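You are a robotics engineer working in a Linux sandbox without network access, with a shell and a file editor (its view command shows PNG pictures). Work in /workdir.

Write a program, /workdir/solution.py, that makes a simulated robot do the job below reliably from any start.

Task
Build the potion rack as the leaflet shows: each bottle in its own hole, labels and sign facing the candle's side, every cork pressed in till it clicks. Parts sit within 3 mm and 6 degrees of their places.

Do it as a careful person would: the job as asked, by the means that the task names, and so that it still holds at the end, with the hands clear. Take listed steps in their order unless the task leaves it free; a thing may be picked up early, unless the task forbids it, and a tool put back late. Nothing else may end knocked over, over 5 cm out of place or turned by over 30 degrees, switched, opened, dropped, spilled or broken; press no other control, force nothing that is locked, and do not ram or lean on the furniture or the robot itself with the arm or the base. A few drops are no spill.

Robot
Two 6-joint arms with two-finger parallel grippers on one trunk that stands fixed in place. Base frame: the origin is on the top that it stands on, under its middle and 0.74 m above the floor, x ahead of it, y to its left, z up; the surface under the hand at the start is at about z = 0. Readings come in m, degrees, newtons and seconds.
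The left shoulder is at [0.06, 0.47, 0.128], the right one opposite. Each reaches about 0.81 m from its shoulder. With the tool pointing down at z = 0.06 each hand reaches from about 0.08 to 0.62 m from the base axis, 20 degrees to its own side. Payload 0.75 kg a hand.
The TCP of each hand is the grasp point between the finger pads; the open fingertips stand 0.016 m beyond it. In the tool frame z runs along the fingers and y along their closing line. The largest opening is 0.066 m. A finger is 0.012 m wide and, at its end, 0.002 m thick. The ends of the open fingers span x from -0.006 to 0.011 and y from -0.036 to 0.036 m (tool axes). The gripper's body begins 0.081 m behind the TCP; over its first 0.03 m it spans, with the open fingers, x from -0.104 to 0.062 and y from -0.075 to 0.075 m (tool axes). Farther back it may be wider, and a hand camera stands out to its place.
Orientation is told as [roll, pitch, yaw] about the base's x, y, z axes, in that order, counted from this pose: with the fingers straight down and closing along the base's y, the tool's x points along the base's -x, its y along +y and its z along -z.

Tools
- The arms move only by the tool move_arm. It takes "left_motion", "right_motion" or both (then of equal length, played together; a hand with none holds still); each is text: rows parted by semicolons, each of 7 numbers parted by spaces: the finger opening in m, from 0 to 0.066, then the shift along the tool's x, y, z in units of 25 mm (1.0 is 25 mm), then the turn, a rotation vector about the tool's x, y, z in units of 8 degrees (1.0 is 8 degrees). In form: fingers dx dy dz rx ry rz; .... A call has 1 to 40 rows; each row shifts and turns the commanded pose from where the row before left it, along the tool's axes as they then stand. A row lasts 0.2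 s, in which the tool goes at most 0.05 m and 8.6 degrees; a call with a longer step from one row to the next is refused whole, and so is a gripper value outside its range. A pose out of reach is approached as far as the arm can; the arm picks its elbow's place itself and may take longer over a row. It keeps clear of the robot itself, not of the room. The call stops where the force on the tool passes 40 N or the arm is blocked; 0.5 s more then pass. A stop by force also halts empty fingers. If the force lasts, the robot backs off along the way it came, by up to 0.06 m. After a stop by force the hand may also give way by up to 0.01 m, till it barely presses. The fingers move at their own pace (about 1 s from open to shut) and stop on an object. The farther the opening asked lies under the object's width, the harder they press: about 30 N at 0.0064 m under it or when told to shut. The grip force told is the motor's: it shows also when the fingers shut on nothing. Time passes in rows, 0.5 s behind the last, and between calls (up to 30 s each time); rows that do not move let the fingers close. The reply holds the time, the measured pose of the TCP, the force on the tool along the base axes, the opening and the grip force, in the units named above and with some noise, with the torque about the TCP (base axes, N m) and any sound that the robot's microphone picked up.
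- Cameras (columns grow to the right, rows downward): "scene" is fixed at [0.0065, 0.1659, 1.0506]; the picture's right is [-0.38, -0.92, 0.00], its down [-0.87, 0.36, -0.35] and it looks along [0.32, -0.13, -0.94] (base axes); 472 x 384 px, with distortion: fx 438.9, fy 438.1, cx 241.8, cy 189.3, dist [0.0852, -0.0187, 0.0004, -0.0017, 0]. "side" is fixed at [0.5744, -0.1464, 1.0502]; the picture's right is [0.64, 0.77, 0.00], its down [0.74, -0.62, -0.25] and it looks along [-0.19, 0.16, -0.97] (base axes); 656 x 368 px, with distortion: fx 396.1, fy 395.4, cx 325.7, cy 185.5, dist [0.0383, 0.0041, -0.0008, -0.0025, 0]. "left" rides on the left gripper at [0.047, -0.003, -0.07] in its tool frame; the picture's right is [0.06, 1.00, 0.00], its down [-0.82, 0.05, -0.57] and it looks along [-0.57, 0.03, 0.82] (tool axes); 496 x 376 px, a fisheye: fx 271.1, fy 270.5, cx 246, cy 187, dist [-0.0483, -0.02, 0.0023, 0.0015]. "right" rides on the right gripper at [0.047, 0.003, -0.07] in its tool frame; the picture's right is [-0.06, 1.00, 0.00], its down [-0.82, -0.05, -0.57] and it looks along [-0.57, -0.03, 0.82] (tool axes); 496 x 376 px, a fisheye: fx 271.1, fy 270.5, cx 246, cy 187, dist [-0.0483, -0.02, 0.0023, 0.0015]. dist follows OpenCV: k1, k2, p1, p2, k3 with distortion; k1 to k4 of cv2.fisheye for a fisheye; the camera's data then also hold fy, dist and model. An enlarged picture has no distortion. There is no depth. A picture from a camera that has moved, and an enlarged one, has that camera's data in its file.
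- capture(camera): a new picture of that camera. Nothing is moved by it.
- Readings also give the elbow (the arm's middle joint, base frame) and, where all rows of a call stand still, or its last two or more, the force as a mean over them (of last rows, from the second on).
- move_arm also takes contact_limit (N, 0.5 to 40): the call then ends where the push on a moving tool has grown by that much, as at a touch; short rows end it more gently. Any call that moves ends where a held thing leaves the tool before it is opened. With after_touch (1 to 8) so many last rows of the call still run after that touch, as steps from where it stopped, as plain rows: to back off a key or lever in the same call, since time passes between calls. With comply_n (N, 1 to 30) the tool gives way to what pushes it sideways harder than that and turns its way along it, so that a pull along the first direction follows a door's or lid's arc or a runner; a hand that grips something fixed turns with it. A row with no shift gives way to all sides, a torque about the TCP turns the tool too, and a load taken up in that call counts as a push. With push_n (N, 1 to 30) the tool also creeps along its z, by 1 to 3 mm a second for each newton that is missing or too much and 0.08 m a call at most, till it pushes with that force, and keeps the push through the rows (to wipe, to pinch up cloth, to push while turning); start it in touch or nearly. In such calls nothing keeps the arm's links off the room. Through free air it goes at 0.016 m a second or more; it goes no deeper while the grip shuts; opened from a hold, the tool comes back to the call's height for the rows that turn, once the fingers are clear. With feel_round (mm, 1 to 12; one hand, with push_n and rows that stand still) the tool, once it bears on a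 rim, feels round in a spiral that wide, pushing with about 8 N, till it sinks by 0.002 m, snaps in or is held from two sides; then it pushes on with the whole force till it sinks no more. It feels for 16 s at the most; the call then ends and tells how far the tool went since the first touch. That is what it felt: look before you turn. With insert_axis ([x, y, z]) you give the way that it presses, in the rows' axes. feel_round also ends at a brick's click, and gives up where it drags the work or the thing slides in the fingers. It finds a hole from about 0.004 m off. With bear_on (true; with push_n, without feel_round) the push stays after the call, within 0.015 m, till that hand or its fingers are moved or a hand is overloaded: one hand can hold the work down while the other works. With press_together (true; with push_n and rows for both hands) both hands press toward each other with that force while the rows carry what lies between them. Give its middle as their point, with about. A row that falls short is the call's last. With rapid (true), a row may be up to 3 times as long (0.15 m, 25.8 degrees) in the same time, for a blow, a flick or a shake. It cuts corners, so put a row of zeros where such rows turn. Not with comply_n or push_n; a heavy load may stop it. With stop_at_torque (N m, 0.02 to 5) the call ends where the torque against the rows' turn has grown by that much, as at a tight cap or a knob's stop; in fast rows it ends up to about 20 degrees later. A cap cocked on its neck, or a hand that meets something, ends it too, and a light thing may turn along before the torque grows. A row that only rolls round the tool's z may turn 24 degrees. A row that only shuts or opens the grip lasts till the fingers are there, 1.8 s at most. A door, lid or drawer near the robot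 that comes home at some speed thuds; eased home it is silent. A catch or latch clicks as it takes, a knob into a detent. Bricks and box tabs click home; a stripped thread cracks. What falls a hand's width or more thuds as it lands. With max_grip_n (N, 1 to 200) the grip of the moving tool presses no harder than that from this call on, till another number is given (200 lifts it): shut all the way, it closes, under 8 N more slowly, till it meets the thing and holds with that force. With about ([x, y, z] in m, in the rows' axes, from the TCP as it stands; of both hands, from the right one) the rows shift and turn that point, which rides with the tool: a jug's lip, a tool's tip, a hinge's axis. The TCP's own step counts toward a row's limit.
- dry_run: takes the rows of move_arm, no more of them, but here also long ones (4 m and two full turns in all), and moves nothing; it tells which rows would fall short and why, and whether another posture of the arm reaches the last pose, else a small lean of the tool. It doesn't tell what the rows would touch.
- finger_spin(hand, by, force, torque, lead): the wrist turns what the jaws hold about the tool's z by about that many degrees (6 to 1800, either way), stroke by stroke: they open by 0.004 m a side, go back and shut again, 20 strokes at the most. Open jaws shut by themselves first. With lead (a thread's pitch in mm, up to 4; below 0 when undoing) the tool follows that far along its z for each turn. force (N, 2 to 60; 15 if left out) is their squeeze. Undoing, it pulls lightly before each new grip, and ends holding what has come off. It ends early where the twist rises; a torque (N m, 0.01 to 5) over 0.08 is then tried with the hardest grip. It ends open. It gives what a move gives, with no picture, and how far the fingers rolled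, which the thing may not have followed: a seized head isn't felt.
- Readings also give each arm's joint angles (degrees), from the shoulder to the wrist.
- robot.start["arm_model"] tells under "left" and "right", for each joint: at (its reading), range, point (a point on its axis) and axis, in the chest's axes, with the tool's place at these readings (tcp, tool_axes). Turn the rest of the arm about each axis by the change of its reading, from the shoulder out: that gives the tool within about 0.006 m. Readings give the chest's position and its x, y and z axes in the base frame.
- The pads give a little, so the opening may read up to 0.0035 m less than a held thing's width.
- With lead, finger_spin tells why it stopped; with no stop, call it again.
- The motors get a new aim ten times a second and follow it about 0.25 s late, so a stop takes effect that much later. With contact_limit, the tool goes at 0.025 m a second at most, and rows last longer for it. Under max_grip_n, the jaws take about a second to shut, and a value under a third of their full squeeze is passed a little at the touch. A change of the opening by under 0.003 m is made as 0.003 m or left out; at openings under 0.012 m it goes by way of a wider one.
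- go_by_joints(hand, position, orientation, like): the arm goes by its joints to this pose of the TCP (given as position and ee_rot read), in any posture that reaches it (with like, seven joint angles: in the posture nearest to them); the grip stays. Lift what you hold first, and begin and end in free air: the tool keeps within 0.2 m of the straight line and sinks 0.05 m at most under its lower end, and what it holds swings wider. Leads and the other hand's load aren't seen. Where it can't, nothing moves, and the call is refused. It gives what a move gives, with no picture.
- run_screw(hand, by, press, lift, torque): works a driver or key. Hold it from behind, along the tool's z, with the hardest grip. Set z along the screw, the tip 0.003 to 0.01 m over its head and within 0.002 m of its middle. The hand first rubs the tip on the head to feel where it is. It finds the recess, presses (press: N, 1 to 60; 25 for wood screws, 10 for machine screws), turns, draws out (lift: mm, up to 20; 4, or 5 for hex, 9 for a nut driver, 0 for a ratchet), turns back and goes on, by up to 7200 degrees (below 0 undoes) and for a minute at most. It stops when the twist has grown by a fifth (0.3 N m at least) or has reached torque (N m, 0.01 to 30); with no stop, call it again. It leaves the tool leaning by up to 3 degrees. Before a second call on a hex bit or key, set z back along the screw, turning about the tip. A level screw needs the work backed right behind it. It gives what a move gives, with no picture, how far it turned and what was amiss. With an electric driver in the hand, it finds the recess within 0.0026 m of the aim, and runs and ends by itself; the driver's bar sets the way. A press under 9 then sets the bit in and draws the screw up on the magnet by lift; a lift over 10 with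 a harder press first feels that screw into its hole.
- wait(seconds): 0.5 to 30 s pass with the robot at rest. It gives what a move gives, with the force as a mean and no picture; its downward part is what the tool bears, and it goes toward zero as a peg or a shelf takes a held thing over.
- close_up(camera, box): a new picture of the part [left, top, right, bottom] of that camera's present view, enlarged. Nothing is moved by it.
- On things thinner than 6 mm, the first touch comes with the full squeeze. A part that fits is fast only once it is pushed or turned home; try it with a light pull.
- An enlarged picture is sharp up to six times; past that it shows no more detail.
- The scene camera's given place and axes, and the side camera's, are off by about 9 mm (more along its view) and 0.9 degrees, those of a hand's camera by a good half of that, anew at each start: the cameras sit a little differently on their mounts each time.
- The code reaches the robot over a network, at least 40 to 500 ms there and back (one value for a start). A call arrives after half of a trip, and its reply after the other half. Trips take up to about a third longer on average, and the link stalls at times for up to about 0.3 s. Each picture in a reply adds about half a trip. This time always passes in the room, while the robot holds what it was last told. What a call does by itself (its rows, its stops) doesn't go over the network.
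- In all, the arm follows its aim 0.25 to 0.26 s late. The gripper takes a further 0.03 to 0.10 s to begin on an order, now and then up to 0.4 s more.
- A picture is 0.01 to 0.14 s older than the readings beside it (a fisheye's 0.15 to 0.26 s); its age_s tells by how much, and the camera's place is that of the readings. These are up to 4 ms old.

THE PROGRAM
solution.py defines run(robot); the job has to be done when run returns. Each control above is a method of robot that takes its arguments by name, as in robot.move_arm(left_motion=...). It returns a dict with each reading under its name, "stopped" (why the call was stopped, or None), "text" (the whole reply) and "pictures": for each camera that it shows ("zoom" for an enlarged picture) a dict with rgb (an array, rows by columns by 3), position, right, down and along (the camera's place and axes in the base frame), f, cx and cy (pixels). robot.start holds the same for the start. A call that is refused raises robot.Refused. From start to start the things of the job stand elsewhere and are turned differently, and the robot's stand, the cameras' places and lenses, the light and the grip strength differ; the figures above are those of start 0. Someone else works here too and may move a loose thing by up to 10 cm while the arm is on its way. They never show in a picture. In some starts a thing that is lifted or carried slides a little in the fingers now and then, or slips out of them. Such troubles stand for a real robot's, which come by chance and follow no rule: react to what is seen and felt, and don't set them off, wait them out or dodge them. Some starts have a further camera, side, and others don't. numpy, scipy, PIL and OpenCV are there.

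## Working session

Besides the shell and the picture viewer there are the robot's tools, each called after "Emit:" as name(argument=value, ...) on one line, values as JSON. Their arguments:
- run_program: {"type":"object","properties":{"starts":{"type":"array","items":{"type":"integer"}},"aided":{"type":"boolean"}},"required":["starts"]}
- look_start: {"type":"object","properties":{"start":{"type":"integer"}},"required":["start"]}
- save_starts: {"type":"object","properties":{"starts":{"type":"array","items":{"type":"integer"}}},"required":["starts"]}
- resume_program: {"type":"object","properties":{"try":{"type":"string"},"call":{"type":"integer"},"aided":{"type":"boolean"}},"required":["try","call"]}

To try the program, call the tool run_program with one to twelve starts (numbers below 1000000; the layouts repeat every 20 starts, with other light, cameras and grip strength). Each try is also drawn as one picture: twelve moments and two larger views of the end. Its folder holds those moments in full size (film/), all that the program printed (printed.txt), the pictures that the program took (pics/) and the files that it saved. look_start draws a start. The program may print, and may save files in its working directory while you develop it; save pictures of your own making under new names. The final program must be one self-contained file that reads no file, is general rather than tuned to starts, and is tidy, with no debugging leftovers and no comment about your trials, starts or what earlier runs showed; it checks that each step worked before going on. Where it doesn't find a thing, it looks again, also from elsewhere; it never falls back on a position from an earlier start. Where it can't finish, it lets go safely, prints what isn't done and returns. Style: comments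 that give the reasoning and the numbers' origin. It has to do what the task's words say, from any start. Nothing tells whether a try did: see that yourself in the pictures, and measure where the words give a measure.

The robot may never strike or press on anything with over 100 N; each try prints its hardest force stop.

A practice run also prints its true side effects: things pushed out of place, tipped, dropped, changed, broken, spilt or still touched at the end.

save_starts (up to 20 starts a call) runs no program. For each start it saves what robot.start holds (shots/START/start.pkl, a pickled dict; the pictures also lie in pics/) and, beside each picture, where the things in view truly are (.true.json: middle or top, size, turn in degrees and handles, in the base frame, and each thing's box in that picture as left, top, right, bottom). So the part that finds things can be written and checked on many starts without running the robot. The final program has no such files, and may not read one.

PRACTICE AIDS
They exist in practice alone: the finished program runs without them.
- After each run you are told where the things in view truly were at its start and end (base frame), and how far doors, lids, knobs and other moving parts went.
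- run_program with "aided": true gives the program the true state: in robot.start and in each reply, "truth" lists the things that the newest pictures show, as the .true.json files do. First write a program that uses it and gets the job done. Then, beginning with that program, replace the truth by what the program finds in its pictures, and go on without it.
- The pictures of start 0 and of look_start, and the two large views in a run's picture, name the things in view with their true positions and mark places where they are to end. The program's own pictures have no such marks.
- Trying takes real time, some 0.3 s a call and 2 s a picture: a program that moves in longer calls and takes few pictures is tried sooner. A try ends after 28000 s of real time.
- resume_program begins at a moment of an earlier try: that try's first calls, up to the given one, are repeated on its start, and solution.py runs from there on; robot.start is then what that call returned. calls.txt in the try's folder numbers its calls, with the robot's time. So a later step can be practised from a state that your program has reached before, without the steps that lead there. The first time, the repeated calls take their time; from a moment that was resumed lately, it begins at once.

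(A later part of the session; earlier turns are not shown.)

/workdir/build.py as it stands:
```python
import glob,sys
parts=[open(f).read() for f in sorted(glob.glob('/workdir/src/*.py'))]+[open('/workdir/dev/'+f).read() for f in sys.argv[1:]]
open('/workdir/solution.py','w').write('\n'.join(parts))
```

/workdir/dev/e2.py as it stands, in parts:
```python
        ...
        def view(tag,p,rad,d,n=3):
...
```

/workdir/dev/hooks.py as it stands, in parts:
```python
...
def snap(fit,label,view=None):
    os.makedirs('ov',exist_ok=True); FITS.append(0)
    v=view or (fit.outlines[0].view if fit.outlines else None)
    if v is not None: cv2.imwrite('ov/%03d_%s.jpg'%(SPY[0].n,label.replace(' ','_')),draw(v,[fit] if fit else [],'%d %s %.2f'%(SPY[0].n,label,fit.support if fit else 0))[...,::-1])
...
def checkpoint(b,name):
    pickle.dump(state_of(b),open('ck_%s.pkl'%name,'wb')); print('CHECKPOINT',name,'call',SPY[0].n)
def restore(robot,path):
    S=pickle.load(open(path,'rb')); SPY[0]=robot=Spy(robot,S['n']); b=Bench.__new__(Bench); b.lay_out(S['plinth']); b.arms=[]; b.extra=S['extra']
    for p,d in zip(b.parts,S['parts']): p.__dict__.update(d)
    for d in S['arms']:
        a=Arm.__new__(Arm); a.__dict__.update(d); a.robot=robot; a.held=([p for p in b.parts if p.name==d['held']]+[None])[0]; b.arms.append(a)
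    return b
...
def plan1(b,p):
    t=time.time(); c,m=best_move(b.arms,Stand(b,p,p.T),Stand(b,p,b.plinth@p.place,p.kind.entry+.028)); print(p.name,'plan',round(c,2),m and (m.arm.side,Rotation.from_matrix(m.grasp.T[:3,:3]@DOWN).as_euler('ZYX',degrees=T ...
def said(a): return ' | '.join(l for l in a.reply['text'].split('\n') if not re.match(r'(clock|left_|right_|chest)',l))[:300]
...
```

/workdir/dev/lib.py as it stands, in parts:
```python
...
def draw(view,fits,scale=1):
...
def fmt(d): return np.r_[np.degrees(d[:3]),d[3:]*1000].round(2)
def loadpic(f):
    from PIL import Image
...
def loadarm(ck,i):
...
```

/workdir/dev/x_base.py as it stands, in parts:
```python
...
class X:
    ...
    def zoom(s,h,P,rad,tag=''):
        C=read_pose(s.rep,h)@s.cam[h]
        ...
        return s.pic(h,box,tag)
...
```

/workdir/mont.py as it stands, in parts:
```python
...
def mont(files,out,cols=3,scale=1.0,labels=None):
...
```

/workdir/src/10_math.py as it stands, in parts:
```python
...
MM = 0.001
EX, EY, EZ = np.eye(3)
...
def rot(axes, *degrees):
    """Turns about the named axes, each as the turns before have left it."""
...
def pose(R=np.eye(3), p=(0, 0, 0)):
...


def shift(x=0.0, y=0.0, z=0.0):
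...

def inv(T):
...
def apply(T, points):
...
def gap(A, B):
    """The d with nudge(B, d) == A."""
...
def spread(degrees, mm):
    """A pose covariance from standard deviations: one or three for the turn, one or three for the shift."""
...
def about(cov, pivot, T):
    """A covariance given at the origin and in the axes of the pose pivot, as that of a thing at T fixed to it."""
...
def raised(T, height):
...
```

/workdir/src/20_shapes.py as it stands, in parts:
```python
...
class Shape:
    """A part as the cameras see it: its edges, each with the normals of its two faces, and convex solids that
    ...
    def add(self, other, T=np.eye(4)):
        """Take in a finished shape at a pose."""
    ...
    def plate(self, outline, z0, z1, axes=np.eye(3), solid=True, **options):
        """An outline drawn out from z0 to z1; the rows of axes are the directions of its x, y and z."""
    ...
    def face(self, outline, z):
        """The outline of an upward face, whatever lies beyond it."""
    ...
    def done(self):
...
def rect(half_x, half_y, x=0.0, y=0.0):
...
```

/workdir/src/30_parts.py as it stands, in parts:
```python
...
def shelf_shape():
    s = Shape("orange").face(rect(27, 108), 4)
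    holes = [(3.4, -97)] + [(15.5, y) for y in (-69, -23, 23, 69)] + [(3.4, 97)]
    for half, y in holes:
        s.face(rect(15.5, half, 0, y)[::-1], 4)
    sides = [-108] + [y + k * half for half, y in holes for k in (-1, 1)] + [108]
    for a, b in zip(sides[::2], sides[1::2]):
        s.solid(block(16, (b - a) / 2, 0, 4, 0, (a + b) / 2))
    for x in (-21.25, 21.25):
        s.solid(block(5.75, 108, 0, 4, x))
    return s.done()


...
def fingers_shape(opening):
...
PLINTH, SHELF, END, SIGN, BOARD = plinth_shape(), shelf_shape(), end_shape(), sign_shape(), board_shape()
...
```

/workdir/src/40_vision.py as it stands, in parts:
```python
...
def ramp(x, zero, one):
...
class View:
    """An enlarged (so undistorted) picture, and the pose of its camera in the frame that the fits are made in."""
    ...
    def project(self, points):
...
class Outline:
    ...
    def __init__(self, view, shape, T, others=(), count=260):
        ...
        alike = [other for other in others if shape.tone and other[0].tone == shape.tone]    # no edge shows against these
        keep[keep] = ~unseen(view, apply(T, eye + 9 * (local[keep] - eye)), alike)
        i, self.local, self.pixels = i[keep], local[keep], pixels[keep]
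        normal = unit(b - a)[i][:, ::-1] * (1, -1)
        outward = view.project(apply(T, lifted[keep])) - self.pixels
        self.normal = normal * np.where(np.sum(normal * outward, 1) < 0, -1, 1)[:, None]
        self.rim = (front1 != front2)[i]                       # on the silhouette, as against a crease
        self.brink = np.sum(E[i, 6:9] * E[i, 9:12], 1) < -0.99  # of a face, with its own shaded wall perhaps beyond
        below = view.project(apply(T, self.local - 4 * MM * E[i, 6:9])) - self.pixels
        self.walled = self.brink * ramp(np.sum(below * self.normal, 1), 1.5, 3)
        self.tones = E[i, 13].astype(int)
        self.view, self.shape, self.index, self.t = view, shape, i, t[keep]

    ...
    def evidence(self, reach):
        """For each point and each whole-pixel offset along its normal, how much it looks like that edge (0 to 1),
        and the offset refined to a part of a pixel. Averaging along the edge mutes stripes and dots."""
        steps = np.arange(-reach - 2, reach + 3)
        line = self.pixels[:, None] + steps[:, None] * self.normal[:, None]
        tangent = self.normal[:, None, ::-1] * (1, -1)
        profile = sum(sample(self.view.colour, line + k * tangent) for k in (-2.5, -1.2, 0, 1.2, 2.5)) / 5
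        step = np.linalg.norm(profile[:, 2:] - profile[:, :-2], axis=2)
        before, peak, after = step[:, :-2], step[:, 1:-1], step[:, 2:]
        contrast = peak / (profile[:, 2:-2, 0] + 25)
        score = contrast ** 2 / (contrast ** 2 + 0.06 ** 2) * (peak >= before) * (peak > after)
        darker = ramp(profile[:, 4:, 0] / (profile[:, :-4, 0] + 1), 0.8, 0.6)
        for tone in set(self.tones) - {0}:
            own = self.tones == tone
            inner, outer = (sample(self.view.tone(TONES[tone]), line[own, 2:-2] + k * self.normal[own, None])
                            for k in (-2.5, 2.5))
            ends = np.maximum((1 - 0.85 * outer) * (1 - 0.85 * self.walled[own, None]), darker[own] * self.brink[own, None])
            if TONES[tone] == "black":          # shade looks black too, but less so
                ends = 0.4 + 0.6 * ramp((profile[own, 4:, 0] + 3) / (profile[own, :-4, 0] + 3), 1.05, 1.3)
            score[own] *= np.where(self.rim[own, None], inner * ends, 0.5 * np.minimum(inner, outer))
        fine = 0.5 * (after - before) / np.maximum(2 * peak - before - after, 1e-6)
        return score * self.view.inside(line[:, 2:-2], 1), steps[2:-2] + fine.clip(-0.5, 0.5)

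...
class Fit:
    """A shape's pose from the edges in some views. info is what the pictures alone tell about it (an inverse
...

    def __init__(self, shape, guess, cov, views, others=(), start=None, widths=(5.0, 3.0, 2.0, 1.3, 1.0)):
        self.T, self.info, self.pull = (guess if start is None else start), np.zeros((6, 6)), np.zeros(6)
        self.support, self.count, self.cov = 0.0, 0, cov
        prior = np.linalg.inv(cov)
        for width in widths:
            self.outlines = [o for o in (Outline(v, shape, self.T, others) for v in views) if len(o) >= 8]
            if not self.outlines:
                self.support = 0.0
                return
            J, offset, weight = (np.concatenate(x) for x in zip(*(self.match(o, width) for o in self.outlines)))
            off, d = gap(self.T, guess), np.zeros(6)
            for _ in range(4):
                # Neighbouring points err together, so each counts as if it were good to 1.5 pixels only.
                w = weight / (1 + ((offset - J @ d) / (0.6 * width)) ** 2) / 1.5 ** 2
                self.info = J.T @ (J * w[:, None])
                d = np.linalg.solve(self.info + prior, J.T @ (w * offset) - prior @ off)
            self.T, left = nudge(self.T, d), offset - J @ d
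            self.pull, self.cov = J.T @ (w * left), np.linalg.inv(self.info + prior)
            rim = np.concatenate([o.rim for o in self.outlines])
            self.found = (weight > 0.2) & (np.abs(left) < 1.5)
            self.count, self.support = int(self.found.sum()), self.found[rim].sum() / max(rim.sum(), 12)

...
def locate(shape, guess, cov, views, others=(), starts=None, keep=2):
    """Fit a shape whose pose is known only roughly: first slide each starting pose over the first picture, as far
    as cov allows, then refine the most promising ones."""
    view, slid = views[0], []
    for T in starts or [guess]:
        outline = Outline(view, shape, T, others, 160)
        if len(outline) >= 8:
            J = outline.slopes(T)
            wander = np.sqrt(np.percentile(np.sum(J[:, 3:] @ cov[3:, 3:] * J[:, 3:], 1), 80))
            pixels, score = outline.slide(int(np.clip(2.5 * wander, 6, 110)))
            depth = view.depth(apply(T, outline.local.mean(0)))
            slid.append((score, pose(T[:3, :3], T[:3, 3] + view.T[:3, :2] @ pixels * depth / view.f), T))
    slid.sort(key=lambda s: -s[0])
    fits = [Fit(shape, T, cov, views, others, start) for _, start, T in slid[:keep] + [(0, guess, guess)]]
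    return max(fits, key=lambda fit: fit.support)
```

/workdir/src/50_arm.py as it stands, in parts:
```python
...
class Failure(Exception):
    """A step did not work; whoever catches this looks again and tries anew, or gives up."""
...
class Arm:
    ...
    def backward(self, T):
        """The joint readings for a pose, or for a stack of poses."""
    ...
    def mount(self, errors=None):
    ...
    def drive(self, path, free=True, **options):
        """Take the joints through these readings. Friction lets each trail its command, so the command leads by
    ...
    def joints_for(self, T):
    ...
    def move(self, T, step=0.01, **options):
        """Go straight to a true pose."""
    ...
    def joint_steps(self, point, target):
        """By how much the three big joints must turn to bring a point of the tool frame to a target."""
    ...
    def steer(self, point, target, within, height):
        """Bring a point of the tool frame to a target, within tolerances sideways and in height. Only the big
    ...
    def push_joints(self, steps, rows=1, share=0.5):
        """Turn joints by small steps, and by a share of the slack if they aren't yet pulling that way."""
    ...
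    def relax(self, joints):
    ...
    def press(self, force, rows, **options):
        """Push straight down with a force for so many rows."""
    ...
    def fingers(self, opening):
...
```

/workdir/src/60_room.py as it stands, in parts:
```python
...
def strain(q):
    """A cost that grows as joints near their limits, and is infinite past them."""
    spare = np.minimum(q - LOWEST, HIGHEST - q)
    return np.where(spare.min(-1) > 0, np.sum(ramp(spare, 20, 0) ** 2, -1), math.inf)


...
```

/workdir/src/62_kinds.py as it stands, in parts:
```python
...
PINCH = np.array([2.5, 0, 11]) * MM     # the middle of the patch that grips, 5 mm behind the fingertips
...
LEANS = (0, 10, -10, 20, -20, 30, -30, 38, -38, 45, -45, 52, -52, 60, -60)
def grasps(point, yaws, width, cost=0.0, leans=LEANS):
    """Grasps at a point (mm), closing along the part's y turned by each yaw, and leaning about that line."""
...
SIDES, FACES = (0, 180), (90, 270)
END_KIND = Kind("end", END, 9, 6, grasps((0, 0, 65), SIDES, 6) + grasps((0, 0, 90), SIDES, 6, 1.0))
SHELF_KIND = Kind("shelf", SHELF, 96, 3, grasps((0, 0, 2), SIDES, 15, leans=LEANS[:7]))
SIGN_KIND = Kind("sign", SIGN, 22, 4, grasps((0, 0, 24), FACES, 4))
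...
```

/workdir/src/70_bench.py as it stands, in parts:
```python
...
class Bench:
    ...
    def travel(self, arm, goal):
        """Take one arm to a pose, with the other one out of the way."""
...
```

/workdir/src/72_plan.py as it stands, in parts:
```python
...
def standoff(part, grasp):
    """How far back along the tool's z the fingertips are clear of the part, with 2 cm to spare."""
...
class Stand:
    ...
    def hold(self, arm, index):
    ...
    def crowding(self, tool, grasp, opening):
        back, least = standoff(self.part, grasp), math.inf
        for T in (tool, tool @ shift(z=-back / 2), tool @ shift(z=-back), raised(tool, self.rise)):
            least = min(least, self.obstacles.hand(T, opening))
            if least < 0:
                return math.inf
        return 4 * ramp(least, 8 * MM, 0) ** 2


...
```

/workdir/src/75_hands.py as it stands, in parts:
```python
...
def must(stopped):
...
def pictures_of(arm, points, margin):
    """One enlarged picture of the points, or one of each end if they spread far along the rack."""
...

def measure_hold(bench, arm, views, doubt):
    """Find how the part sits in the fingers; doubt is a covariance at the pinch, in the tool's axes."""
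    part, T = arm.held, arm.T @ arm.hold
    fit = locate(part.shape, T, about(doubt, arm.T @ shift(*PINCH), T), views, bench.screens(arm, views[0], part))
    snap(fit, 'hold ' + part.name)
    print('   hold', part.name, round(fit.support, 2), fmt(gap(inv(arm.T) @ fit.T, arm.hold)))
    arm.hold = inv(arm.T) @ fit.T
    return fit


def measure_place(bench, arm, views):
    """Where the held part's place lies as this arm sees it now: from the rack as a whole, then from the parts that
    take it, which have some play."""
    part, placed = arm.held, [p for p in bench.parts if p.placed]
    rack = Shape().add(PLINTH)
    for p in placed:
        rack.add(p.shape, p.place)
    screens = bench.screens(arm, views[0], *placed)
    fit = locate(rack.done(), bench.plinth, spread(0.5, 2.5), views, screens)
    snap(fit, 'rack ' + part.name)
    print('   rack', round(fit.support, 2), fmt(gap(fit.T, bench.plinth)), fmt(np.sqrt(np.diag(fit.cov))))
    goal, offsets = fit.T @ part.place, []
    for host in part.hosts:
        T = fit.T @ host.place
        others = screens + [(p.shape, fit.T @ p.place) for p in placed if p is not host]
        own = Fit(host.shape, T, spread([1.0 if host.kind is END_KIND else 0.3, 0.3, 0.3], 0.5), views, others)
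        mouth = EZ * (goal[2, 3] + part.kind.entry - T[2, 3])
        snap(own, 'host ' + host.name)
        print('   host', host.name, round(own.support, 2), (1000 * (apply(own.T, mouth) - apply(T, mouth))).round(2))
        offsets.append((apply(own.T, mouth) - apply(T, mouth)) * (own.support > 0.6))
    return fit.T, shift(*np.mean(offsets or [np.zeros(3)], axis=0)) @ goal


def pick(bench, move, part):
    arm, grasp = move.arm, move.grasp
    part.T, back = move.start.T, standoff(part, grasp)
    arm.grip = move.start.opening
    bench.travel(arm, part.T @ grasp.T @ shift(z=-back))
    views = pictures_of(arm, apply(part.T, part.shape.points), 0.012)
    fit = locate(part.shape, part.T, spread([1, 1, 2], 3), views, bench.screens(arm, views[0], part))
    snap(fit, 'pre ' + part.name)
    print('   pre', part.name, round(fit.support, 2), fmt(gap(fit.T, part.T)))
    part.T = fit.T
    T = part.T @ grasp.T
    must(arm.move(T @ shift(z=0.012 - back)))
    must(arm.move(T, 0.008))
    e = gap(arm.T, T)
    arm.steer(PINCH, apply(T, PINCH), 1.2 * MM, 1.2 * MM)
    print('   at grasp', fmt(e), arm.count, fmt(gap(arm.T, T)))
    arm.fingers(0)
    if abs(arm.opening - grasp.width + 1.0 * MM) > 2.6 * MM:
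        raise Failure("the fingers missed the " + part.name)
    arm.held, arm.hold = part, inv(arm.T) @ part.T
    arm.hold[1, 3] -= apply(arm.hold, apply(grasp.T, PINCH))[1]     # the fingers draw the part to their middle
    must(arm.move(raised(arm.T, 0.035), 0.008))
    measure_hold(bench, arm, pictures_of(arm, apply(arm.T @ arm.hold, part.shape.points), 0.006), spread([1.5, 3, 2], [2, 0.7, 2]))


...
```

View /workdir/pics/m.png

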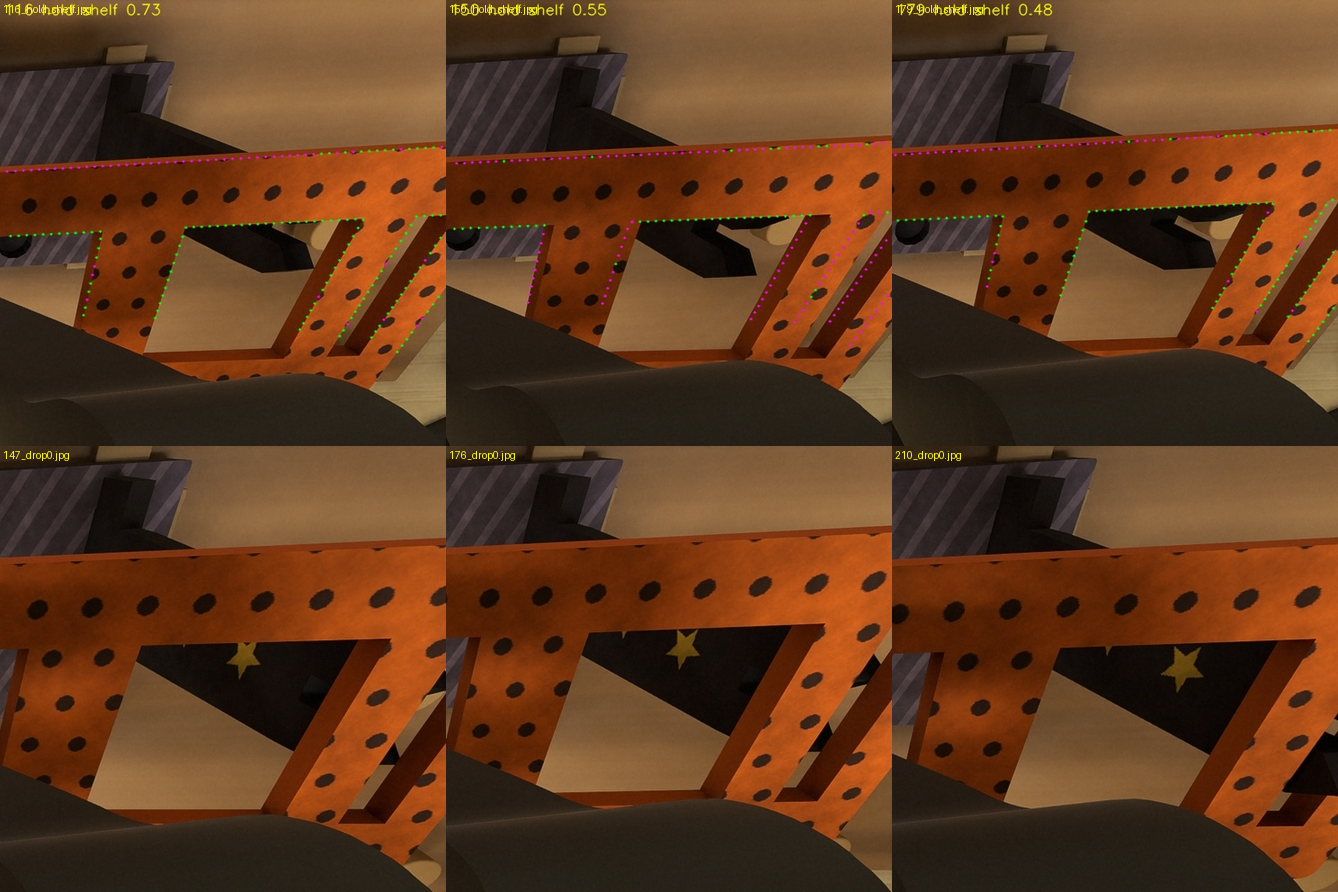

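```bash
cd /workdir && python - <<'E'
p='src/40_vision.py'; s=open(p).read()
s=s.replace('''        below = view.project(apply(T, self.local - 4 * MM * E[i, 6:9])) - self.pixels
        self.walled = self.brink * ramp(np.sum(below * self.normal, 1), 1.5, 3)
''','')
s=s.replace('''(1 - 0.85 * outer) * (1 - 0.85 * self.walled[own, None]),''','''1 - 0.85 * outer,''')
s=s.replace("start=None, widths=(5.0, 3.0, 2.0, 1.3, 1.0)):","start=None, widest=5.0):")
s=s.replace("        for width in widths:\n","        for width in np.geomspace(widest, 1, 1 + round(2.5 * math.log(widest))):\n")
s=s.replace('''    fits = [Fit(shape, T, cov, views, others, start) for _, start, T in slid[:keep] + [(0, guess, guess)]]
    return max(fits, key=lambda fit: fit.support)''','''    best = None
    for start, T, widest in [(start, T, 5) for _, start, T in slid[:keep]] + [(guess, guess, 5), (guess, guess, 16)]:
        fit = Fit(shape, T, cov, views, others, start, widest)
        best = fit if best is None or fit.support > best.support else best
        if best.support > 0.93:
            break
    return best''')
open(p,'w').write(s)
p='src/30_parts.py'; s=open(p).read()
s=s.replace('''Shape("orange").face(rect(27, 108), 4)''','''Shape("orange").plate(rect(27, 108), 0, 4, solid=False)''').replace("s.face(rect(15.5, half, 0, y)[::-1], 4)","s.plate(rect(15.5, half, 0, y)[::-1], 0, 4, solid=False)")
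open(p,'w').write(s)
p='src/60_room.py'; s=open(p).read()
s=s.replace('''np.sum(ramp(spare, 20, 0) ** 2, -1), math.inf)''','''np.sum(ramp(spare, 20, 0) ** 2, -1) + 2 * ramp(q[..., 2], 70, 24) ** 2, math.inf)''')
open(p,'w').write(s)
E
cd dev && cat > t1.py <<'E'
from lib import *
a,S=loadarm('../runs/018_start0/ck_shelf.pkl',0); fs=sorted(glob.glob('../runs/018_start0/pics/*zoom.png'))[-4:]+sorted(glob.glob('../runs/020_start0/pics/*zoom.png'))[-24:]; print(len(fs))
H0=inv(SHELF_KIND.grasps[7].T); ims=[]
for pair in zip(fs[::2],fs[1::2]):
    vs=[View(loadpic(f),a.mount()) for f in pair]; oth=[(fingers_shape(a.opening),np.eye(4))]
    f=locate(SHELF,H0,spread([3,3,1],[2,.5,2]),vs,oth); print(round(f.support,2),fmt(gap(f.T,H0)),fmt(np.sqrt(np.diag(f.cov))))
    ims+=[draw(v,[f]) for v in vs]
mont(ims[2:6]+ims[14:18],'../pics/m.png',4,.7)
E
python t1.py
```

```text
28
0.94 [-1.55 -0.94  0.1   0.36 -0.02 -0.8 ] [0.04 0.14 0.02 0.03 0.08 0.03]
0.93 [-0.12 -0.44  0.1   0.34 -0.04  4.08] [0.07 0.29 0.05 0.06 0.11 0.07]
0.94 [-1.15  0.16  0.11  0.58 -0.03 -1.3 ] [0.03 0.16 0.02 0.03 0.06 0.02]
0.58 [-2.21 -0.68  0.54 -0.76 -2.33  2.02] [0.06 0.2  0.02 0.03 0.12 0.04]
0.94 [-2.27 -1.06  0.31  0.56 -0.01 -4.4 ] [0.03 0.17 0.02 0.03 0.06 0.03]
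0.56 [ 0.04 -0.58  0.74 -0.69 -2.29 -0.06] [0.06 0.26 0.02 0.04 0.12 0.04]
0.94 [-0.78 -1.66  0.28  0.53 -0.06 -6.15] [0.03 0.17 0.02 0.03 0.06 0.02]
0.47 [-0.19 -1.16  0.67 -0.77 -2.43 -4.68] [0.08 0.3  0.02 0.04 0.15 0.05]
0.49 [-0.31 -0.81  0.63 -0.73 -2.49 -4.69] [0.08 0.33 0.03 0.05 0.15 0.06]
0.47 [-1.16  0.68  0.68 -0.68 -2.56 -6.24] [0.06 0.29 0.02 0.04 0.12 0.05]
0.4 [-1.22  0.63  0.16 -1.95 -0.04 -1.29] [0.17 0.47 0.05 0.07 0.39 0.08]
0.39 [-2.59  0.15  0.2  -1.92  0.07 -2.21] [0.14 0.39 0.04 0.05 0.32 0.07]
0.38 [-2.24  0.19  0.1  -2.1   0.03 -1.65] [0.18 0.44 0.05 0.07 0.38 0.09]
0.42 [-2.48 -0.7   0.35 -1.94  0.03 -3.42] [0.16 0.4  0.05 0.05 0.38 0.06]
```

View /workdir/pics/m.png

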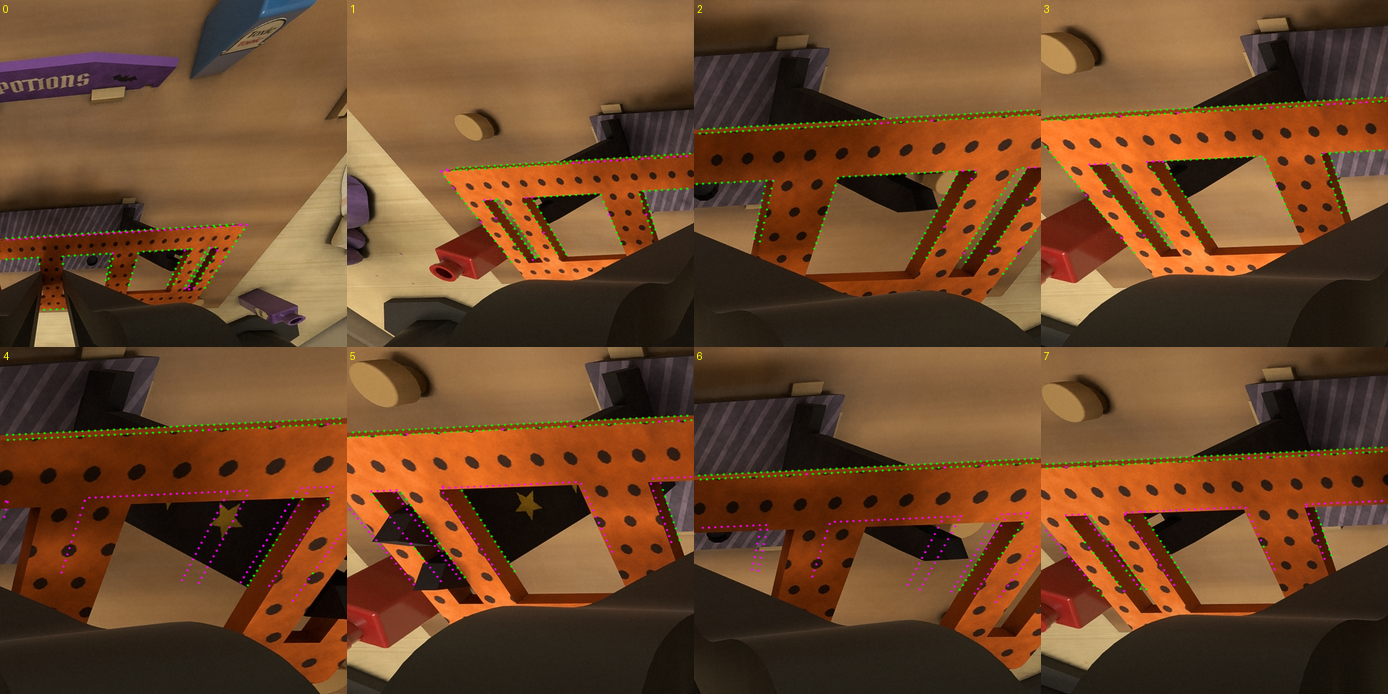

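```bash
cd /workdir && python - <<'E'
p='src/62_kinds.py'; s=open(p).read()
s=s.replace("grasps((0, 0, 2), SIDES, 15, leans=LEANS[:7])","grasps((0, 0, 0.5), SIDES, 15, leans=LEANS[:7])")
open(p,'w').write(s)
p='src/75_hands.py'; s=open(p).read()
a=s.index("def measure_hold"); b=s.index("def measure_place")
s=s[:a]+'''def measure_hold(bench, arm, views):
    """Find how the part sits in the fingers. Between the pads it can slide and swivel, but hardly turn otherwise."""
    part, T, pinch = arm.held, arm.T @ arm.hold, arm.T @ shift(*PINCH)
    cov, screens = about(spread([2, 3, 1.5], [2, 0.7, 2]), pinch, T), bench.screens(arm, views[0], part)
    fit = locate(part.shape, T, cov, views, screens)
    if fit.support < 0.8:
        slid = [pinch @ pose(rot("y", lean), EZ * z * MM) @ inv(pinch) @ T
                for lean in (0, -12, 12, -25, 25) for z in (0, -4, 4, -8, 8, -13, 13)]
        fit = max(fit, locate(part.shape, T, cov, views, screens, slid, 5), key=lambda fit: fit.support)
    snap(fit, 'hold ' + part.name)
    print('   hold', part.name, round(fit.support, 2), fmt(gap(inv(arm.T) @ fit.T, arm.hold)))
    arm.hold = inv(arm.T) @ fit.T
    return fit


def look_at_hold(bench, arm):
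    return measure_hold(bench, arm, pictures_of(arm, apply(arm.T @ arm.hold, arm.held.shape.points), 0.006))


'''+s[b:]
a=s.index("    measure_hold(bench, arm, pictures_of(arm, apply(arm.T @ arm.hold, part.shape.points), 0.006), spread")
s=s[:a]+'''    look_at_hold(bench, arm)


def sight_place(bench, arm, yaw):
    part = arm.held
    mouth = raised(bench.plinth @ part.place, part.kind.entry)
    near = part.shape.points[part.shape.points[:, 2] < 0.012]
    views = pictures_of(arm, np.r_[apply(arm.T @ arm.hold, part.shape.points), apply(mouth, near)], 0.015)
    measure_hold(bench, arm, views)
    return measure_place(bench, arm, views)[1] @ yaw


def line_up(arm, mouth):
    """Bring the held part to just above the mouth of its place, so that the shoulder alone will lower it in."""
    q = arm.joints_for(mouth @ inv(arm.hold)) + (0, 1.3, 0, 0, 0, 0)
    must(arm.drive([arm.q + (q - arm.q) * t for t in (0.25, 0.5, 0.75, 1)]))
    arm.line_up(arm.hold[:3, 3], mouth[:3, 3], 0.4 * MM, 3.5 * MM)
    arm.relax([0, 2, 3, 4, 5])
    print('   lined', arm.count, fmt(gap(arm.T @ arm.hold, mouth)))


def sink(arm, mouth, depth):
    """Lower the held part by the shoulder till it is that deep in the mouth. The arm yields about 1 mm a newton,
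    so giving up when it lags by 6 mm keeps the touch light."""
    start, sent = (arm.T @ arm.hold)[2, 3], 0.0
    lever = np.linalg.norm(arm.joint_steps(arm.hold[:3, 3], mouth[:3, 3])[1][:, 1])
    while True:
        height = (arm.T @ arm.hold)[2, 3]
        print('      sink', fmt(gap(arm.T @ arm.hold, mouth)), arm.force)
        if height < mouth[2, 3] - depth:
            return True
        if sent - (start - height) > 6 * MM:
            return False
        must(arm.push_joints([0, -3 * MM / lever, 0, 0, 0, 0], 2))
        sent += 3 * MM
'''
open(p,'w').write(s)
E
cat > dev/e6.py <<'E'
def put(b,m,p,n=1):
  a=m.arm; yaw=inv(b.plinth@p.place)@m.end.T; e=p.kind.entry
  b.travel(a,raised(m.end.T,e+.028)@inv(a.hold)); b.extra=yaw; checkpoint(b,p.name.replace(' ','_'))
  for k in range(n):
    goal=sight_place(b,a,yaw); mouth=raised(goal,e); line_up(a,mouth); ok=sink(a,mouth,.006); look_at_hold(b,a); print('  =>',ok,fmt(gap(a.T@a.hold,mouth)))
    if k<n-1: a.move(raised(mouth,.028)@inv(a.hold))
  if n>1: return
  if not ok: a.press(8,3,feel_round=3); print('   felt',fmt(gap(a.T@a.hold,goal)),a.force,said(a))
  a.move(raised(goal,-.002)@inv(a.hold),.005,free=False); print('   down',fmt(gap(a.T@a.hold,goal)),a.force)
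  a.fingers(m.end.opening); a.move(a.T@shift(z=-standoff(p,m.grasp))); a.held=None; p.placed=True; p.T=b.plinth@p.place
def run(robot):
    b=restore(robot,'/workdir/runs/018_start0/ck_cal.pkl')
    for p in b.parts[:3]:
        m=plan1(b,p); pick(b,m,p); put(b,m,p,1 if p.name!='shelf' else 6)
E
python build.py hooks.py e6.py
```

```text
(no output)
```

Emit:
resume_program(try="018_start0", call=39)

```text
start 0: the program ran to its end; ended at 284 s after 159 calls; force stops 0; side effects: po shelf is still touched; picture: runs/021_start0/film.png
truly, at the start (base frame, m): rack end middle [0.46, 0.275, 0.069], turned -90.0 degrees; rack end middle [0.46, -0.305, 0.069], turned -90.0 degrees; holed shelf middle [0.237, -0.015, 0.018], turned -90.0 degrees; potion bottle middle [0.574, 0.299, 0.033], turned -45.0 degrees; potion bottle middle [0.211, -0.394, 0.033], turned -139.0 degrees; potion bottle middle [0.264, 0.26, 0.041], turned 153.0 degrees; potion bottle middle [0.486, -0.163, 0.041], turned -86.0 degrees; potions sign middle [0.47, -0.015, 0.027], turned -90.0 degrees; resin candle middle [0.563, -0.291, 0.03], turned 22.0 degrees; cork stopper middle [0.171, -0.088, 0.01], turned 13.0 degrees; cork stopper middle [0.219, -0.275, 0.018], turned 14.0 degrees; cork stopper middle [0.374, 0.2, 0.018], turned 121.0 degrees; cork stopper middle [0.305, -0.228, 0.018], turned 58.0 degrees; potion rack plinth middle [0.335, -0.015, 0.015], turned -90.0 degrees; potion project board middle [0.355, -0.015, 0.008], turned -90.0 degrees; potion leaflet middle [0.616, -0.015, 0.133], turned -90.0 degrees
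truly, at the end (base frame, m): rack end middle [0.347, 0.077, 0.074], turned -90.0 degrees; rack end middle [0.348, -0.112, 0.074], turned -90.0 degrees; holed shelf middle [0.349, -0.013, 0.137], turned -90.0 degrees; potion bottle middle [0.574, 0.299, 0.033], turned -45.0 degrees; potion bottle middle [0.211, -0.394, 0.033], turned -139.0 degrees; potion bottle middle [0.264, 0.26, 0.041], turned 153.0 degrees; potion bottle middle [0.486, -0.163, 0.041], turned -86.0 degrees; potions sign middle [0.47, -0.015, 0.027], turned -90.0 degrees; resin candle middle [0.563, -0.291, 0.03], turned 22.0 degrees; cork stopper middle [0.171, -0.088, 0.01], turned 13.0 degrees; cork stopper middle [0.219, -0.275, 0.018], turned 14.0 degrees; cork stopper middle [0.374, 0.2, 0.018], turned 121.0 degrees; cork stopper middle [0.305, -0.228, 0.018], turned 58.0 degrees; potion rack plinth middle [0.335, -0.015, 0.015], turned -90.0 degrees; potion project board middle [0.355, -0.015, 0.008], turned -90.0 degrees; purple t-shirt middle [0.333, 0.479, 0.032], its own corners (two of the hem, then the upper outer ends) [[0.254, 0.475, 0.001], [0.326, 0.483, 0.001], [0.382, 0.381, 0.001], [0.278, 0.556, 0.001]], the middle of its top edge [0.417, 0.457, 0.005], 20% lying open
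end 0.47 [ 0.19 -2.36 -0.15]
   lined 2 [ 0.44 -0.55  0.02  0.29 -0.15  3.76]
      sink [ 0.44 -0.55  0.02  0.29 -0.15  3.76] [-0.8 -1.   0.7]
      sink [ 0.34 -0.44  0.1   0.28  0.41  1.07] [-4.5 -8.2 -1.1]
      sink [ 0.64 -0.54  0.16  1.02  1.21  1.22] [0.3 0.8 5.7]
      sink [ 0.44 -0.45  0.02  0.88  1.24  1.06] [-4.2 -5.   4.5]
   hold shelf 0.93 [-0.48 -0.36 -0.06 -0.03 -0.02  0.  ]
  => False [ 0.09 -0.14  0.06  0.28  1.58  0.89]
   hold shelf 0.93 [ 0.2  -0.04 -0.02 -0.03 -0.03  0.  ]
   rack 0.77 [ 0.03 -0.35  0.09 -0.6  -0.6  -2.02] [0.23 0.12 0.06 0.11 0.24 0.37]
   host right end 0.97 [0.   0.09 0.02]
   host left end 0.43 [ 0.29 -4.59 -0.26]
   lined 4 [ 0.67  0.04 -0.52 -0.04  0.02  5.51]
      sink [ 0.67  0.04 -0.52 -0.04  0.02  5.51] [-4.4 -7.6 -2.1]
      sink [ 0.58  0.15 -0.44  0.65  1.07  2.13] [-4.  -5.4 -0.5]
      sink [ 0.48  0.15 -0.46  0.96  1.63  0.95] [1.  0.6 3.3]
      sink [ 0.38  0.25 -0.47  0.73  1.29  0.17] [-0.1 -2.2  5.9]
      sink [ 0.48  0.15 -0.46  1.07  1.63  0.05] [-1.1 -0.2  8. ]
   hold shelf 0.93 [-0.44  0.03  0.01  0.04 -0.03 -0.02]
  => False [ 0.13  0.09 -0.48  0.67  2.19 -0.15]
   hold shelf 0.92 [ 0.08 -0.05  0.01 -0.06 -0.01  0.09]
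   rack 0.81 [ 0.03 -0.4   0.05 -0.49 -0.53 -1.16] [0.22 0.12 0.07 0.11 0.23 0.42]
   host right end 0.97 [0.01 0.04 0.01]
   host left end 0.58 [ 0.33 -1.15 -0.09]
   lined 4 [ 0.51 -0.27 -0.01 -0.37  0.22  2.72]
      sink [ 0.51 -0.27 -0.01 -0.37  0.22  2.72] [-1.1 -1.8  0.9]
      sink [ 0.41 -0.17 -0.03 -0.3   0.58  1.44] [-0.2 -0.8  0.9]
      sink [ 0.22 -0.07  0.03 -0.12  0.61 -0.83] [-3.7 -8.4  0.6]
      sink [ 0.21 -0.17  0.03  0.11  0.91 -0.93] [-0.9 -1.2  6.7]
      sink [ 0.22 -0.07  0.03  0.08  0.71 -1.03] [-4.4 -6.4  5.1]
   hold shelf 0.93 [-0.24  0.02 -0.05  0.05  0.01 -0.26]
  => False [ 0.06 -0.17  0.05 -0.4   0.99 -0.99]
   hold shelf 0.95 [ 0.19 -0.06  0.01  0.    0.04  0.02]
   rack 0.76 [-0.   -0.36  0.09 -0.5  -0.53 -2.07] [0.21 0.12 0.07 0.11 0.33 0.55]
   host right end 0.97 [-0.01  0.04  0.02]
   host left end 0.56 [ 0.16 -5.35 -0.24]
   lined 4 [ 0.59  0.24 -0.    0.07  0.48  2.47]
      sink [ 0.59  0.24 -0.    0.07  0.48  2.47] [-1.8 -4.8 -0.9]
      sink [ 0.59  0.34 -0.    0.44  0.87  0.47] [-1.1 -2.9  1.1]
      sink [ 0.59  0.34 -0.    0.75  1.36  0.07] [-5.2 -6.5  2.9]
      sink [ 0.69  0.24  0.02  1.09  1.99 -0.05] [ 0.6  3.6 11.4]
   hold shelf 0.93 [-0.68  0.03 -0.01  0.01  0.02 -0.09]
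  => False [ 0.15  0.17 -0.03  0.53  2.28 -0.22]
```

```bash
cd /workdir && grep -v "rack \|^CHECK" runs/021*/printed.txt | head -90
```

```text
right end plan 0.0 ('right', array([0., 0., 0.]), 0.022, 0.022) 0.01
   pre right end 0.94 [ 0.15 -0.07  0.05  0.45 -1.37 -2.13]
   at grasp [ 0.02 -0.03  0.12  0.74  0.21 -0.22] 0 [ 0.02 -0.03  0.12  0.74  0.21 -0.22]
   hold right end 0.8 [-0.43 -1.04 -1.18 -0.68  0.83 -1.42]
   hold right end 0.78 [ 0.09 -0.95 -0.13 -1.07 -0.17  6.82]
   lined 6 [ 0.72 -0.43  0.03  1.4   1.67  3.54]
      sink [ 0.72 -0.43  0.03  1.4   1.67  3.54] [-0.2  0.9  0.4]
      sink [ 0.23 -0.01  0.03  0.22  0.36  0.28] [-4.  -3.4  0.1]
      sink [-0.16  0.3   0.04 -0.62 -0.52 -2.91] [-3.4 -5.6 -1.3]
      sink [-0.06  0.2   0.04  0.23  0.22 -4.54] [ 1.3 -0.2  2.2]
      sink [-0.35  0.51  0.04 -0.8  -0.21 -7.64] [-2.1 -2.3  1.7]
   hold right end 0.81 [-0.56 -0.28  0.46 -0.01  0.66 -0.35]
  => True [ 0.13  0.2  -0.41 -0.97  0.27 -7.02]
   down [ 0.18 -0.08 -0.14  0.59  0.69 -2.26] [-0.3  0.7  3.2]
left end plan 0.05 ('left', array([0., 0., 0.]), 0.022, 0.022) 0.01
   pre left end 0.93 [-0.93  0.29  0.13 -3.26 -0.25 -2.86]
   at grasp [-0.29 -0.06  0.19  0.12 -0.2  -0.31] 0 [-0.29 -0.06  0.19  0.12 -0.2  -0.31]
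   hold left end 0.93 [ 1.14  0.35  1.61 -1.16  0.46  1.45]
   hold left end 0.92 [-0.27  0.41  0.33  0.05  0.26  0.31]
   lined 2 [-0.37 -0.42  0.21  0.78 -0.37  3.11]
      sink [-0.37 -0.42  0.21  0.78 -0.37  3.11] [ 1.6 -1.2 -2.9]
      sink [-0.47 -0.43  0.21  0.6  -0.49  2.7 ] [-2.3  2.3 -1.5]
      sink [-0.47 -0.34  0.21  0.38 -0.62  2.72] [-2.9  3.6 -0.5]
      sink [-0.18 -0.31  0.22  0.56  0.11  0.62] [-2.5  3.9  1.6]
   hold left end 0.86 [-0.12 -0.37  0.45 -0.06  0.02 -0.24]
  => False [-0.05 -0.65 -0.16  0.7  -0.09  1.01]
   felt [-0.24 -1.18 -0.08  2.44 -2.43 -4.27] [ 1.4  0.5 17.7] left joints allow a turn about the tool's z of: [230.0, -110.0] | the left tool went since the first touch: [0.0, -0.0013, -0.0018]
   down [-0.84 -1.24 -0.19  2.6  -3.63 -4.4 ] [ 1.2  2.3 19. ]
shelf plan 2.36 ('right', array([180.,  10.,   0.]), 0.031, 0.031) 0.14
   pre shelf 0.8 [ 0.12 -0.58  0.01 -1.45 -0.08 -2.3 ]
   at grasp [-0.02 -0.1   0.25  1.17 -0.16 -1.27] 7 [-0.02 -0.11  0.25  0.07  0.76  0.52]
   hold shelf 0.93 [-0.02  0.01 -0.03  0.63 -0.07 -0.19]
   hold shelf 0.94 [ 0.25  1.76 -0.02 -0.69  0.01  4.57]
   host right end 1.0 [-0.02  0.02 -0.  ]
   host left end 0.39 [-0.01 -4.44 -0.24]
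   lined 13 [ 0.54 -0.13  0.08  0.37  0.65  4.78]
      sink [ 0.54 -0.13  0.08  0.37  0.65  4.78] [0.9 2.5 0. ]
      sink [ 0.54 -0.33  0.08  1.43  0.75  4.68] [1.3 2.8 1.9]
      sink [ 0.44 -0.33  0.06  1.15  0.81  3.3 ] [0.  0.4 1.8]
      sink [ 0.05 -0.12  0.09  1.    0.26  0.17] [-0.7 -0.7  2.5]
      sink [ 0.05 -0.12  0.09  1.1   0.56 -0.03] [-5.1 -7.7  2.3]
   hold shelf 0.88 [ 0.02  0.04 -0.01  0.03  0.01 -0.03]
  => False [ 0.16 -0.18  0.15  0.44  0.83 -0.11]
   hold shelf 0.91 [ 0.2  -0.06  0.02 -0.02 -0.01  0.  ]
   host right end 0.97 [0.03 0.05 0.02]
   host left end 0.43 [ 0.17 -0.61 -0.1 ]
   lined 3 [ 0.37 -0.43 -0.15 -0.54 -0.1   4.58]
      sink [ 0.37 -0.43 -0.15 -0.54 -0.1   4.58] [-2.5 -4.4 -2.6]
      sink [ 0.57 -0.54 -0.22 -0.4   0.76  4.55] [-3.2 -5.2 -1.5]
      sink [ 0.47 -0.43 -0.13 -0.33  0.73  3.16] [-1.5 -2.3  0.5]
      sink [ 0.18 -0.33 -0.19 -0.04  1.01  0.02] [-4.1 -8.2 -1.7]
      sink [ 0.08 -0.23 -0.21  0.12  1.27 -0.16] [-5.2 -7.   0.9]
   hold shelf 0.91 [-0.12  0.    0.    0.   -0.06 -0.02]
  => False [ 0.08 -0.33 -0.13 -0.44  1.79 -0.3 ]
   hold shelf 0.93 [ 0.08 -0.04  0.    0.01  0.12 -0.13]
   host right end 1.0 [-0.    0.04  0.01]
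   host left end 0.47 [ 0.19 -2.36 -0.15]
   lined 2 [ 0.44 -0.55  0.02  0.29 -0.15  3.76]
      sink [ 0.44 -0.55  0.02  0.29 -0.15  3.76] [-0.8 -1.   0.7]
      sink [ 0.34 -0.44  0.1   0.28  0.41  1.07] [-4.5 -8.2 -1.1]
      sink [ 0.64 -0.54  0.16  1.02  1.21  1.22] [0.3 0.8 5.7]
      sink [ 0.44 -0.45  0.02  0.88  1.24  1.06] [-4.2 -5.   4.5]
   hold shelf 0.93 [-0.48 -0.36 -0.06 -0.03 -0.02  0.  ]
  => False [ 0.09 -0.14  0.06  0.28  1.58  0.89]
   hold shelf 0.93 [ 0.2  -0.04 -0.02 -0.03 -0.03  0.  ]
   host right end 0.97 [0.   0.09 0.02]
   host left end 0.43 [ 0.29 -4.59 -0.26]
   lined 4 [ 0.67  0.04 -0.52 -0.04  0.02  5.51]
      sink [ 0.67  0.04 -0.52 -0.04  0.02  5.51] [-4.4 -7.6 -2.1]
      sink [ 0.58  0.15 -0.44  0.65  1.07  2.13] [-4.  -5.4 -0.5]
      sink [ 0.48  0.15 -0.46  0.96  1.63  0.95] [1.  0.6 3.3]
      sink [ 0.38  0.25 -0.47  0.73  1.29  0.17] [-0.1 -2.2  5.9]
      sink [ 0.48  0.15 -0.46  1.07  1.63  0.05] [-1.1 -0.2  8. ]
   hold shelf 0.93 [-0.44  0.03  0.01  0.04 -0.03 -0.02]
  => False [ 0.13  0.09 -0.48  0.67  2.19 -0.15]
   hold shelf 0.92 [ 0.08 -0.05  0.01 -0.06 -0.01  0.09]
   host right end 0.97 [0.01 0.04 0.01]
   host left end 0.58 [ 0.33 -1.15 -0.09]
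   lined 4 [ 0.51 -0.27 -0.01 -0.37  0.22  2.72]
      sink [ 0.51 -0.27 -0.01 -0.37  0.22  2.72] [-1.1 -1.8  0.9]
      sink [ 0.41 -0.17 -0.03 -0.3   0.58  1.44] [-0.2 -0.8  0.9]
      sink [ 0.22 -0.07  0.03 -0.12  0.61 -0.83] [-3.7 -8.4  0.6]
      sink [ 0.21 -0.17  0.03  0.11  0.91 -0.93] [-0.9 -1.2  6.7]
      sink [ 0.22 -0.07  0.03  0.08  0.71 -1.03] [-4.4 -6.4  5.1]
   hold shelf 0.93 [-0.24  0.02 -0.05  0.05  0.01 -0.26]
  => False [ 0.06 -0.17  0.05 -0.4   0.99 -0.99]
   hold shelf 0.95 [ 0.19 -0.06  0.01  0.    0.04  0.02]
   host right end 0.97 [-0.01  0.04  0.02]
   host left end 0.56 [ 0.16 -5.35 -0.24]
   lined 4 [ 0.59  0.24 -0.    0.07  0.48  2.47]
```

```bash
cd /workdir && python - <<'E'
p='src/62_kinds.py'; s=open(p).read()
s=s.replace("grasps((0, 0, 0.5), SIDES, 15,","grasps((0, 0, 1), SIDES, 15,")
open(p,'w').write(s)
p='src/72_plan.py'; s=open(p).read()
s=s.replace("return 4 * ramp(least, 8 * MM, 0) ** 2","return 3 * ramp(least, 5 * MM, 0) ** 2")
open(p,'w').write(s)
p='src/75_hands.py'; s=open(p).read()
a=s.index("def line_up")
s=s[:a]+'''def try_mouth(arm, mouth, depth):
    """Lower the held part by the shoulder alone, which keeps it on a known arc, till it is that deep in the mouth
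    of its place. The arm yields about 1 mm a newton, so giving up when it lags by 5 mm keeps the touch light."""
    tip = arm.hold[:3, 3]
    q = arm.joints_for(mouth @ inv(arm.hold)) + (0, 1.2, 0, 0, 0, 0)
    must(arm.drive([arm.q + (q - arm.q) * t for t in (0.25, 0.5, 0.75, 1)]))
    arm.line_up(tip, mouth[:3, 3], 0.4 * MM, 2.5 * MM)
    lever, log = np.linalg.norm(arm.joint_steps(tip, mouth[:3, 3])[1][:, 1]), []
    while True:
        log.append(fmt(gap(arm.T @ arm.hold, mouth))[3:].round(1))
        lag = arm.backward(arm.aim)[1] - arm.q[1] - arm.trail[0, 1]
        sunk = apply(arm.T, tip)[2] < mouth[2, 3] - depth
        if sunk or lag * lever < -5 * MM:
            print('      try', arm.count, sunk, *log, arm.force)
            return sunk
        must(arm.push_joints([0, -3 * MM / lever, 0, 0, 0, 0], 2))


def thread(bench, arm, yaw):
    """Get the held part into the mouth of its place; gives the place as this arm sees it."""
    part = arm.held
    foot = part.shape.points[part.shape.points[:, 2] < 0.5 * MM]
    for looks in range(5):
        goal = sight_place(bench, arm, yaw)
        mouth = raised(goal, part.kind.entry)
        for x, y in np.array([(0, 0), (0, -0.6), (0, 0.6)]) * MM:
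            if try_mouth(arm, shift(x, y) @ mouth, 4.5 * MM):
                look_at_hold(bench, arm)
                print('   in', fmt(gap(arm.T @ arm.hold, mouth)))
                if apply(arm.T @ arm.hold, foot)[:, 2].max() < mouth[2, 3] - 2.5 * MM:
                    return goal
                break
        must(arm.move(raised(mouth, 0.028) @ inv(arm.hold), 0.006))
    raise Failure("the " + part.name + " does not go in")


def set_in(bench, move, part):
    arm, yaw = move.arm, inv(bench.plinth @ part.place) @ move.end.T
    bench.travel(arm, raised(move.end.T, part.kind.entry + 0.028) @ inv(arm.hold))
    goal = thread(bench, arm, yaw)
    must(arm.move(goal @ inv(arm.hold), 0.005, free=False))
    print('   down', fmt(gap(arm.T @ arm.hold, goal)), arm.force)
    arm.steer(PINCH, apply(goal @ inv(arm.hold), PINCH), 0.8 * MM, 2 * MM)
    print('   down', arm.count, fmt(gap(arm.T @ arm.hold, goal)), arm.force)
    let_go(arm, move.end.opening, standoff(part, move.grasp))
    part.T, part.placed = bench.plinth @ part.place, True


def let_go(arm, opening, back):
    arm.fingers(opening)
    arm.held = None
    must(arm.move(arm.T @ shift(z=-back), 0.008))
'''
open(p,'w').write(s)
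E
cat > dev/e6.py <<'E'
def check(b,a,p):
    v=pictures_of(a,apply(p.T,p.shape.points),.02); placed=[x for x in b.parts if x.placed and x is not p]; rack=Shape().add(PLINTH)
    for x in placed: rack.add(x.shape,x.place)
    r=locate(rack.done(),b.plinth,spread(.5,2.5),v,b.screens(a,v[0],*placed)); T=r.T@p.place
    f=locate(p.shape,T,spread(2,1.5),v,b.screens(a,v[0],p)); snap(f,'check '+p.name); print('   CHECK',p.name,round(r.support,2),round(f.support,2),fmt(gap(f.T,T)),fmt(np.sqrt(np.diag(f.cov))))
def run(robot):
    b=restore(robot,'/workdir/runs/018_start0/ck_cal.pkl')
    for p in b.parts[:3]:
        m=plan1(b,p); pick(b,m,p); checkpoint(b,p.name.replace(' ','_')); set_in(b,m,p); check(b,m.arm,p)
    checkpoint(b,'frame')
E
python build.py hooks.py e6.py
```

```text
(no output)
```

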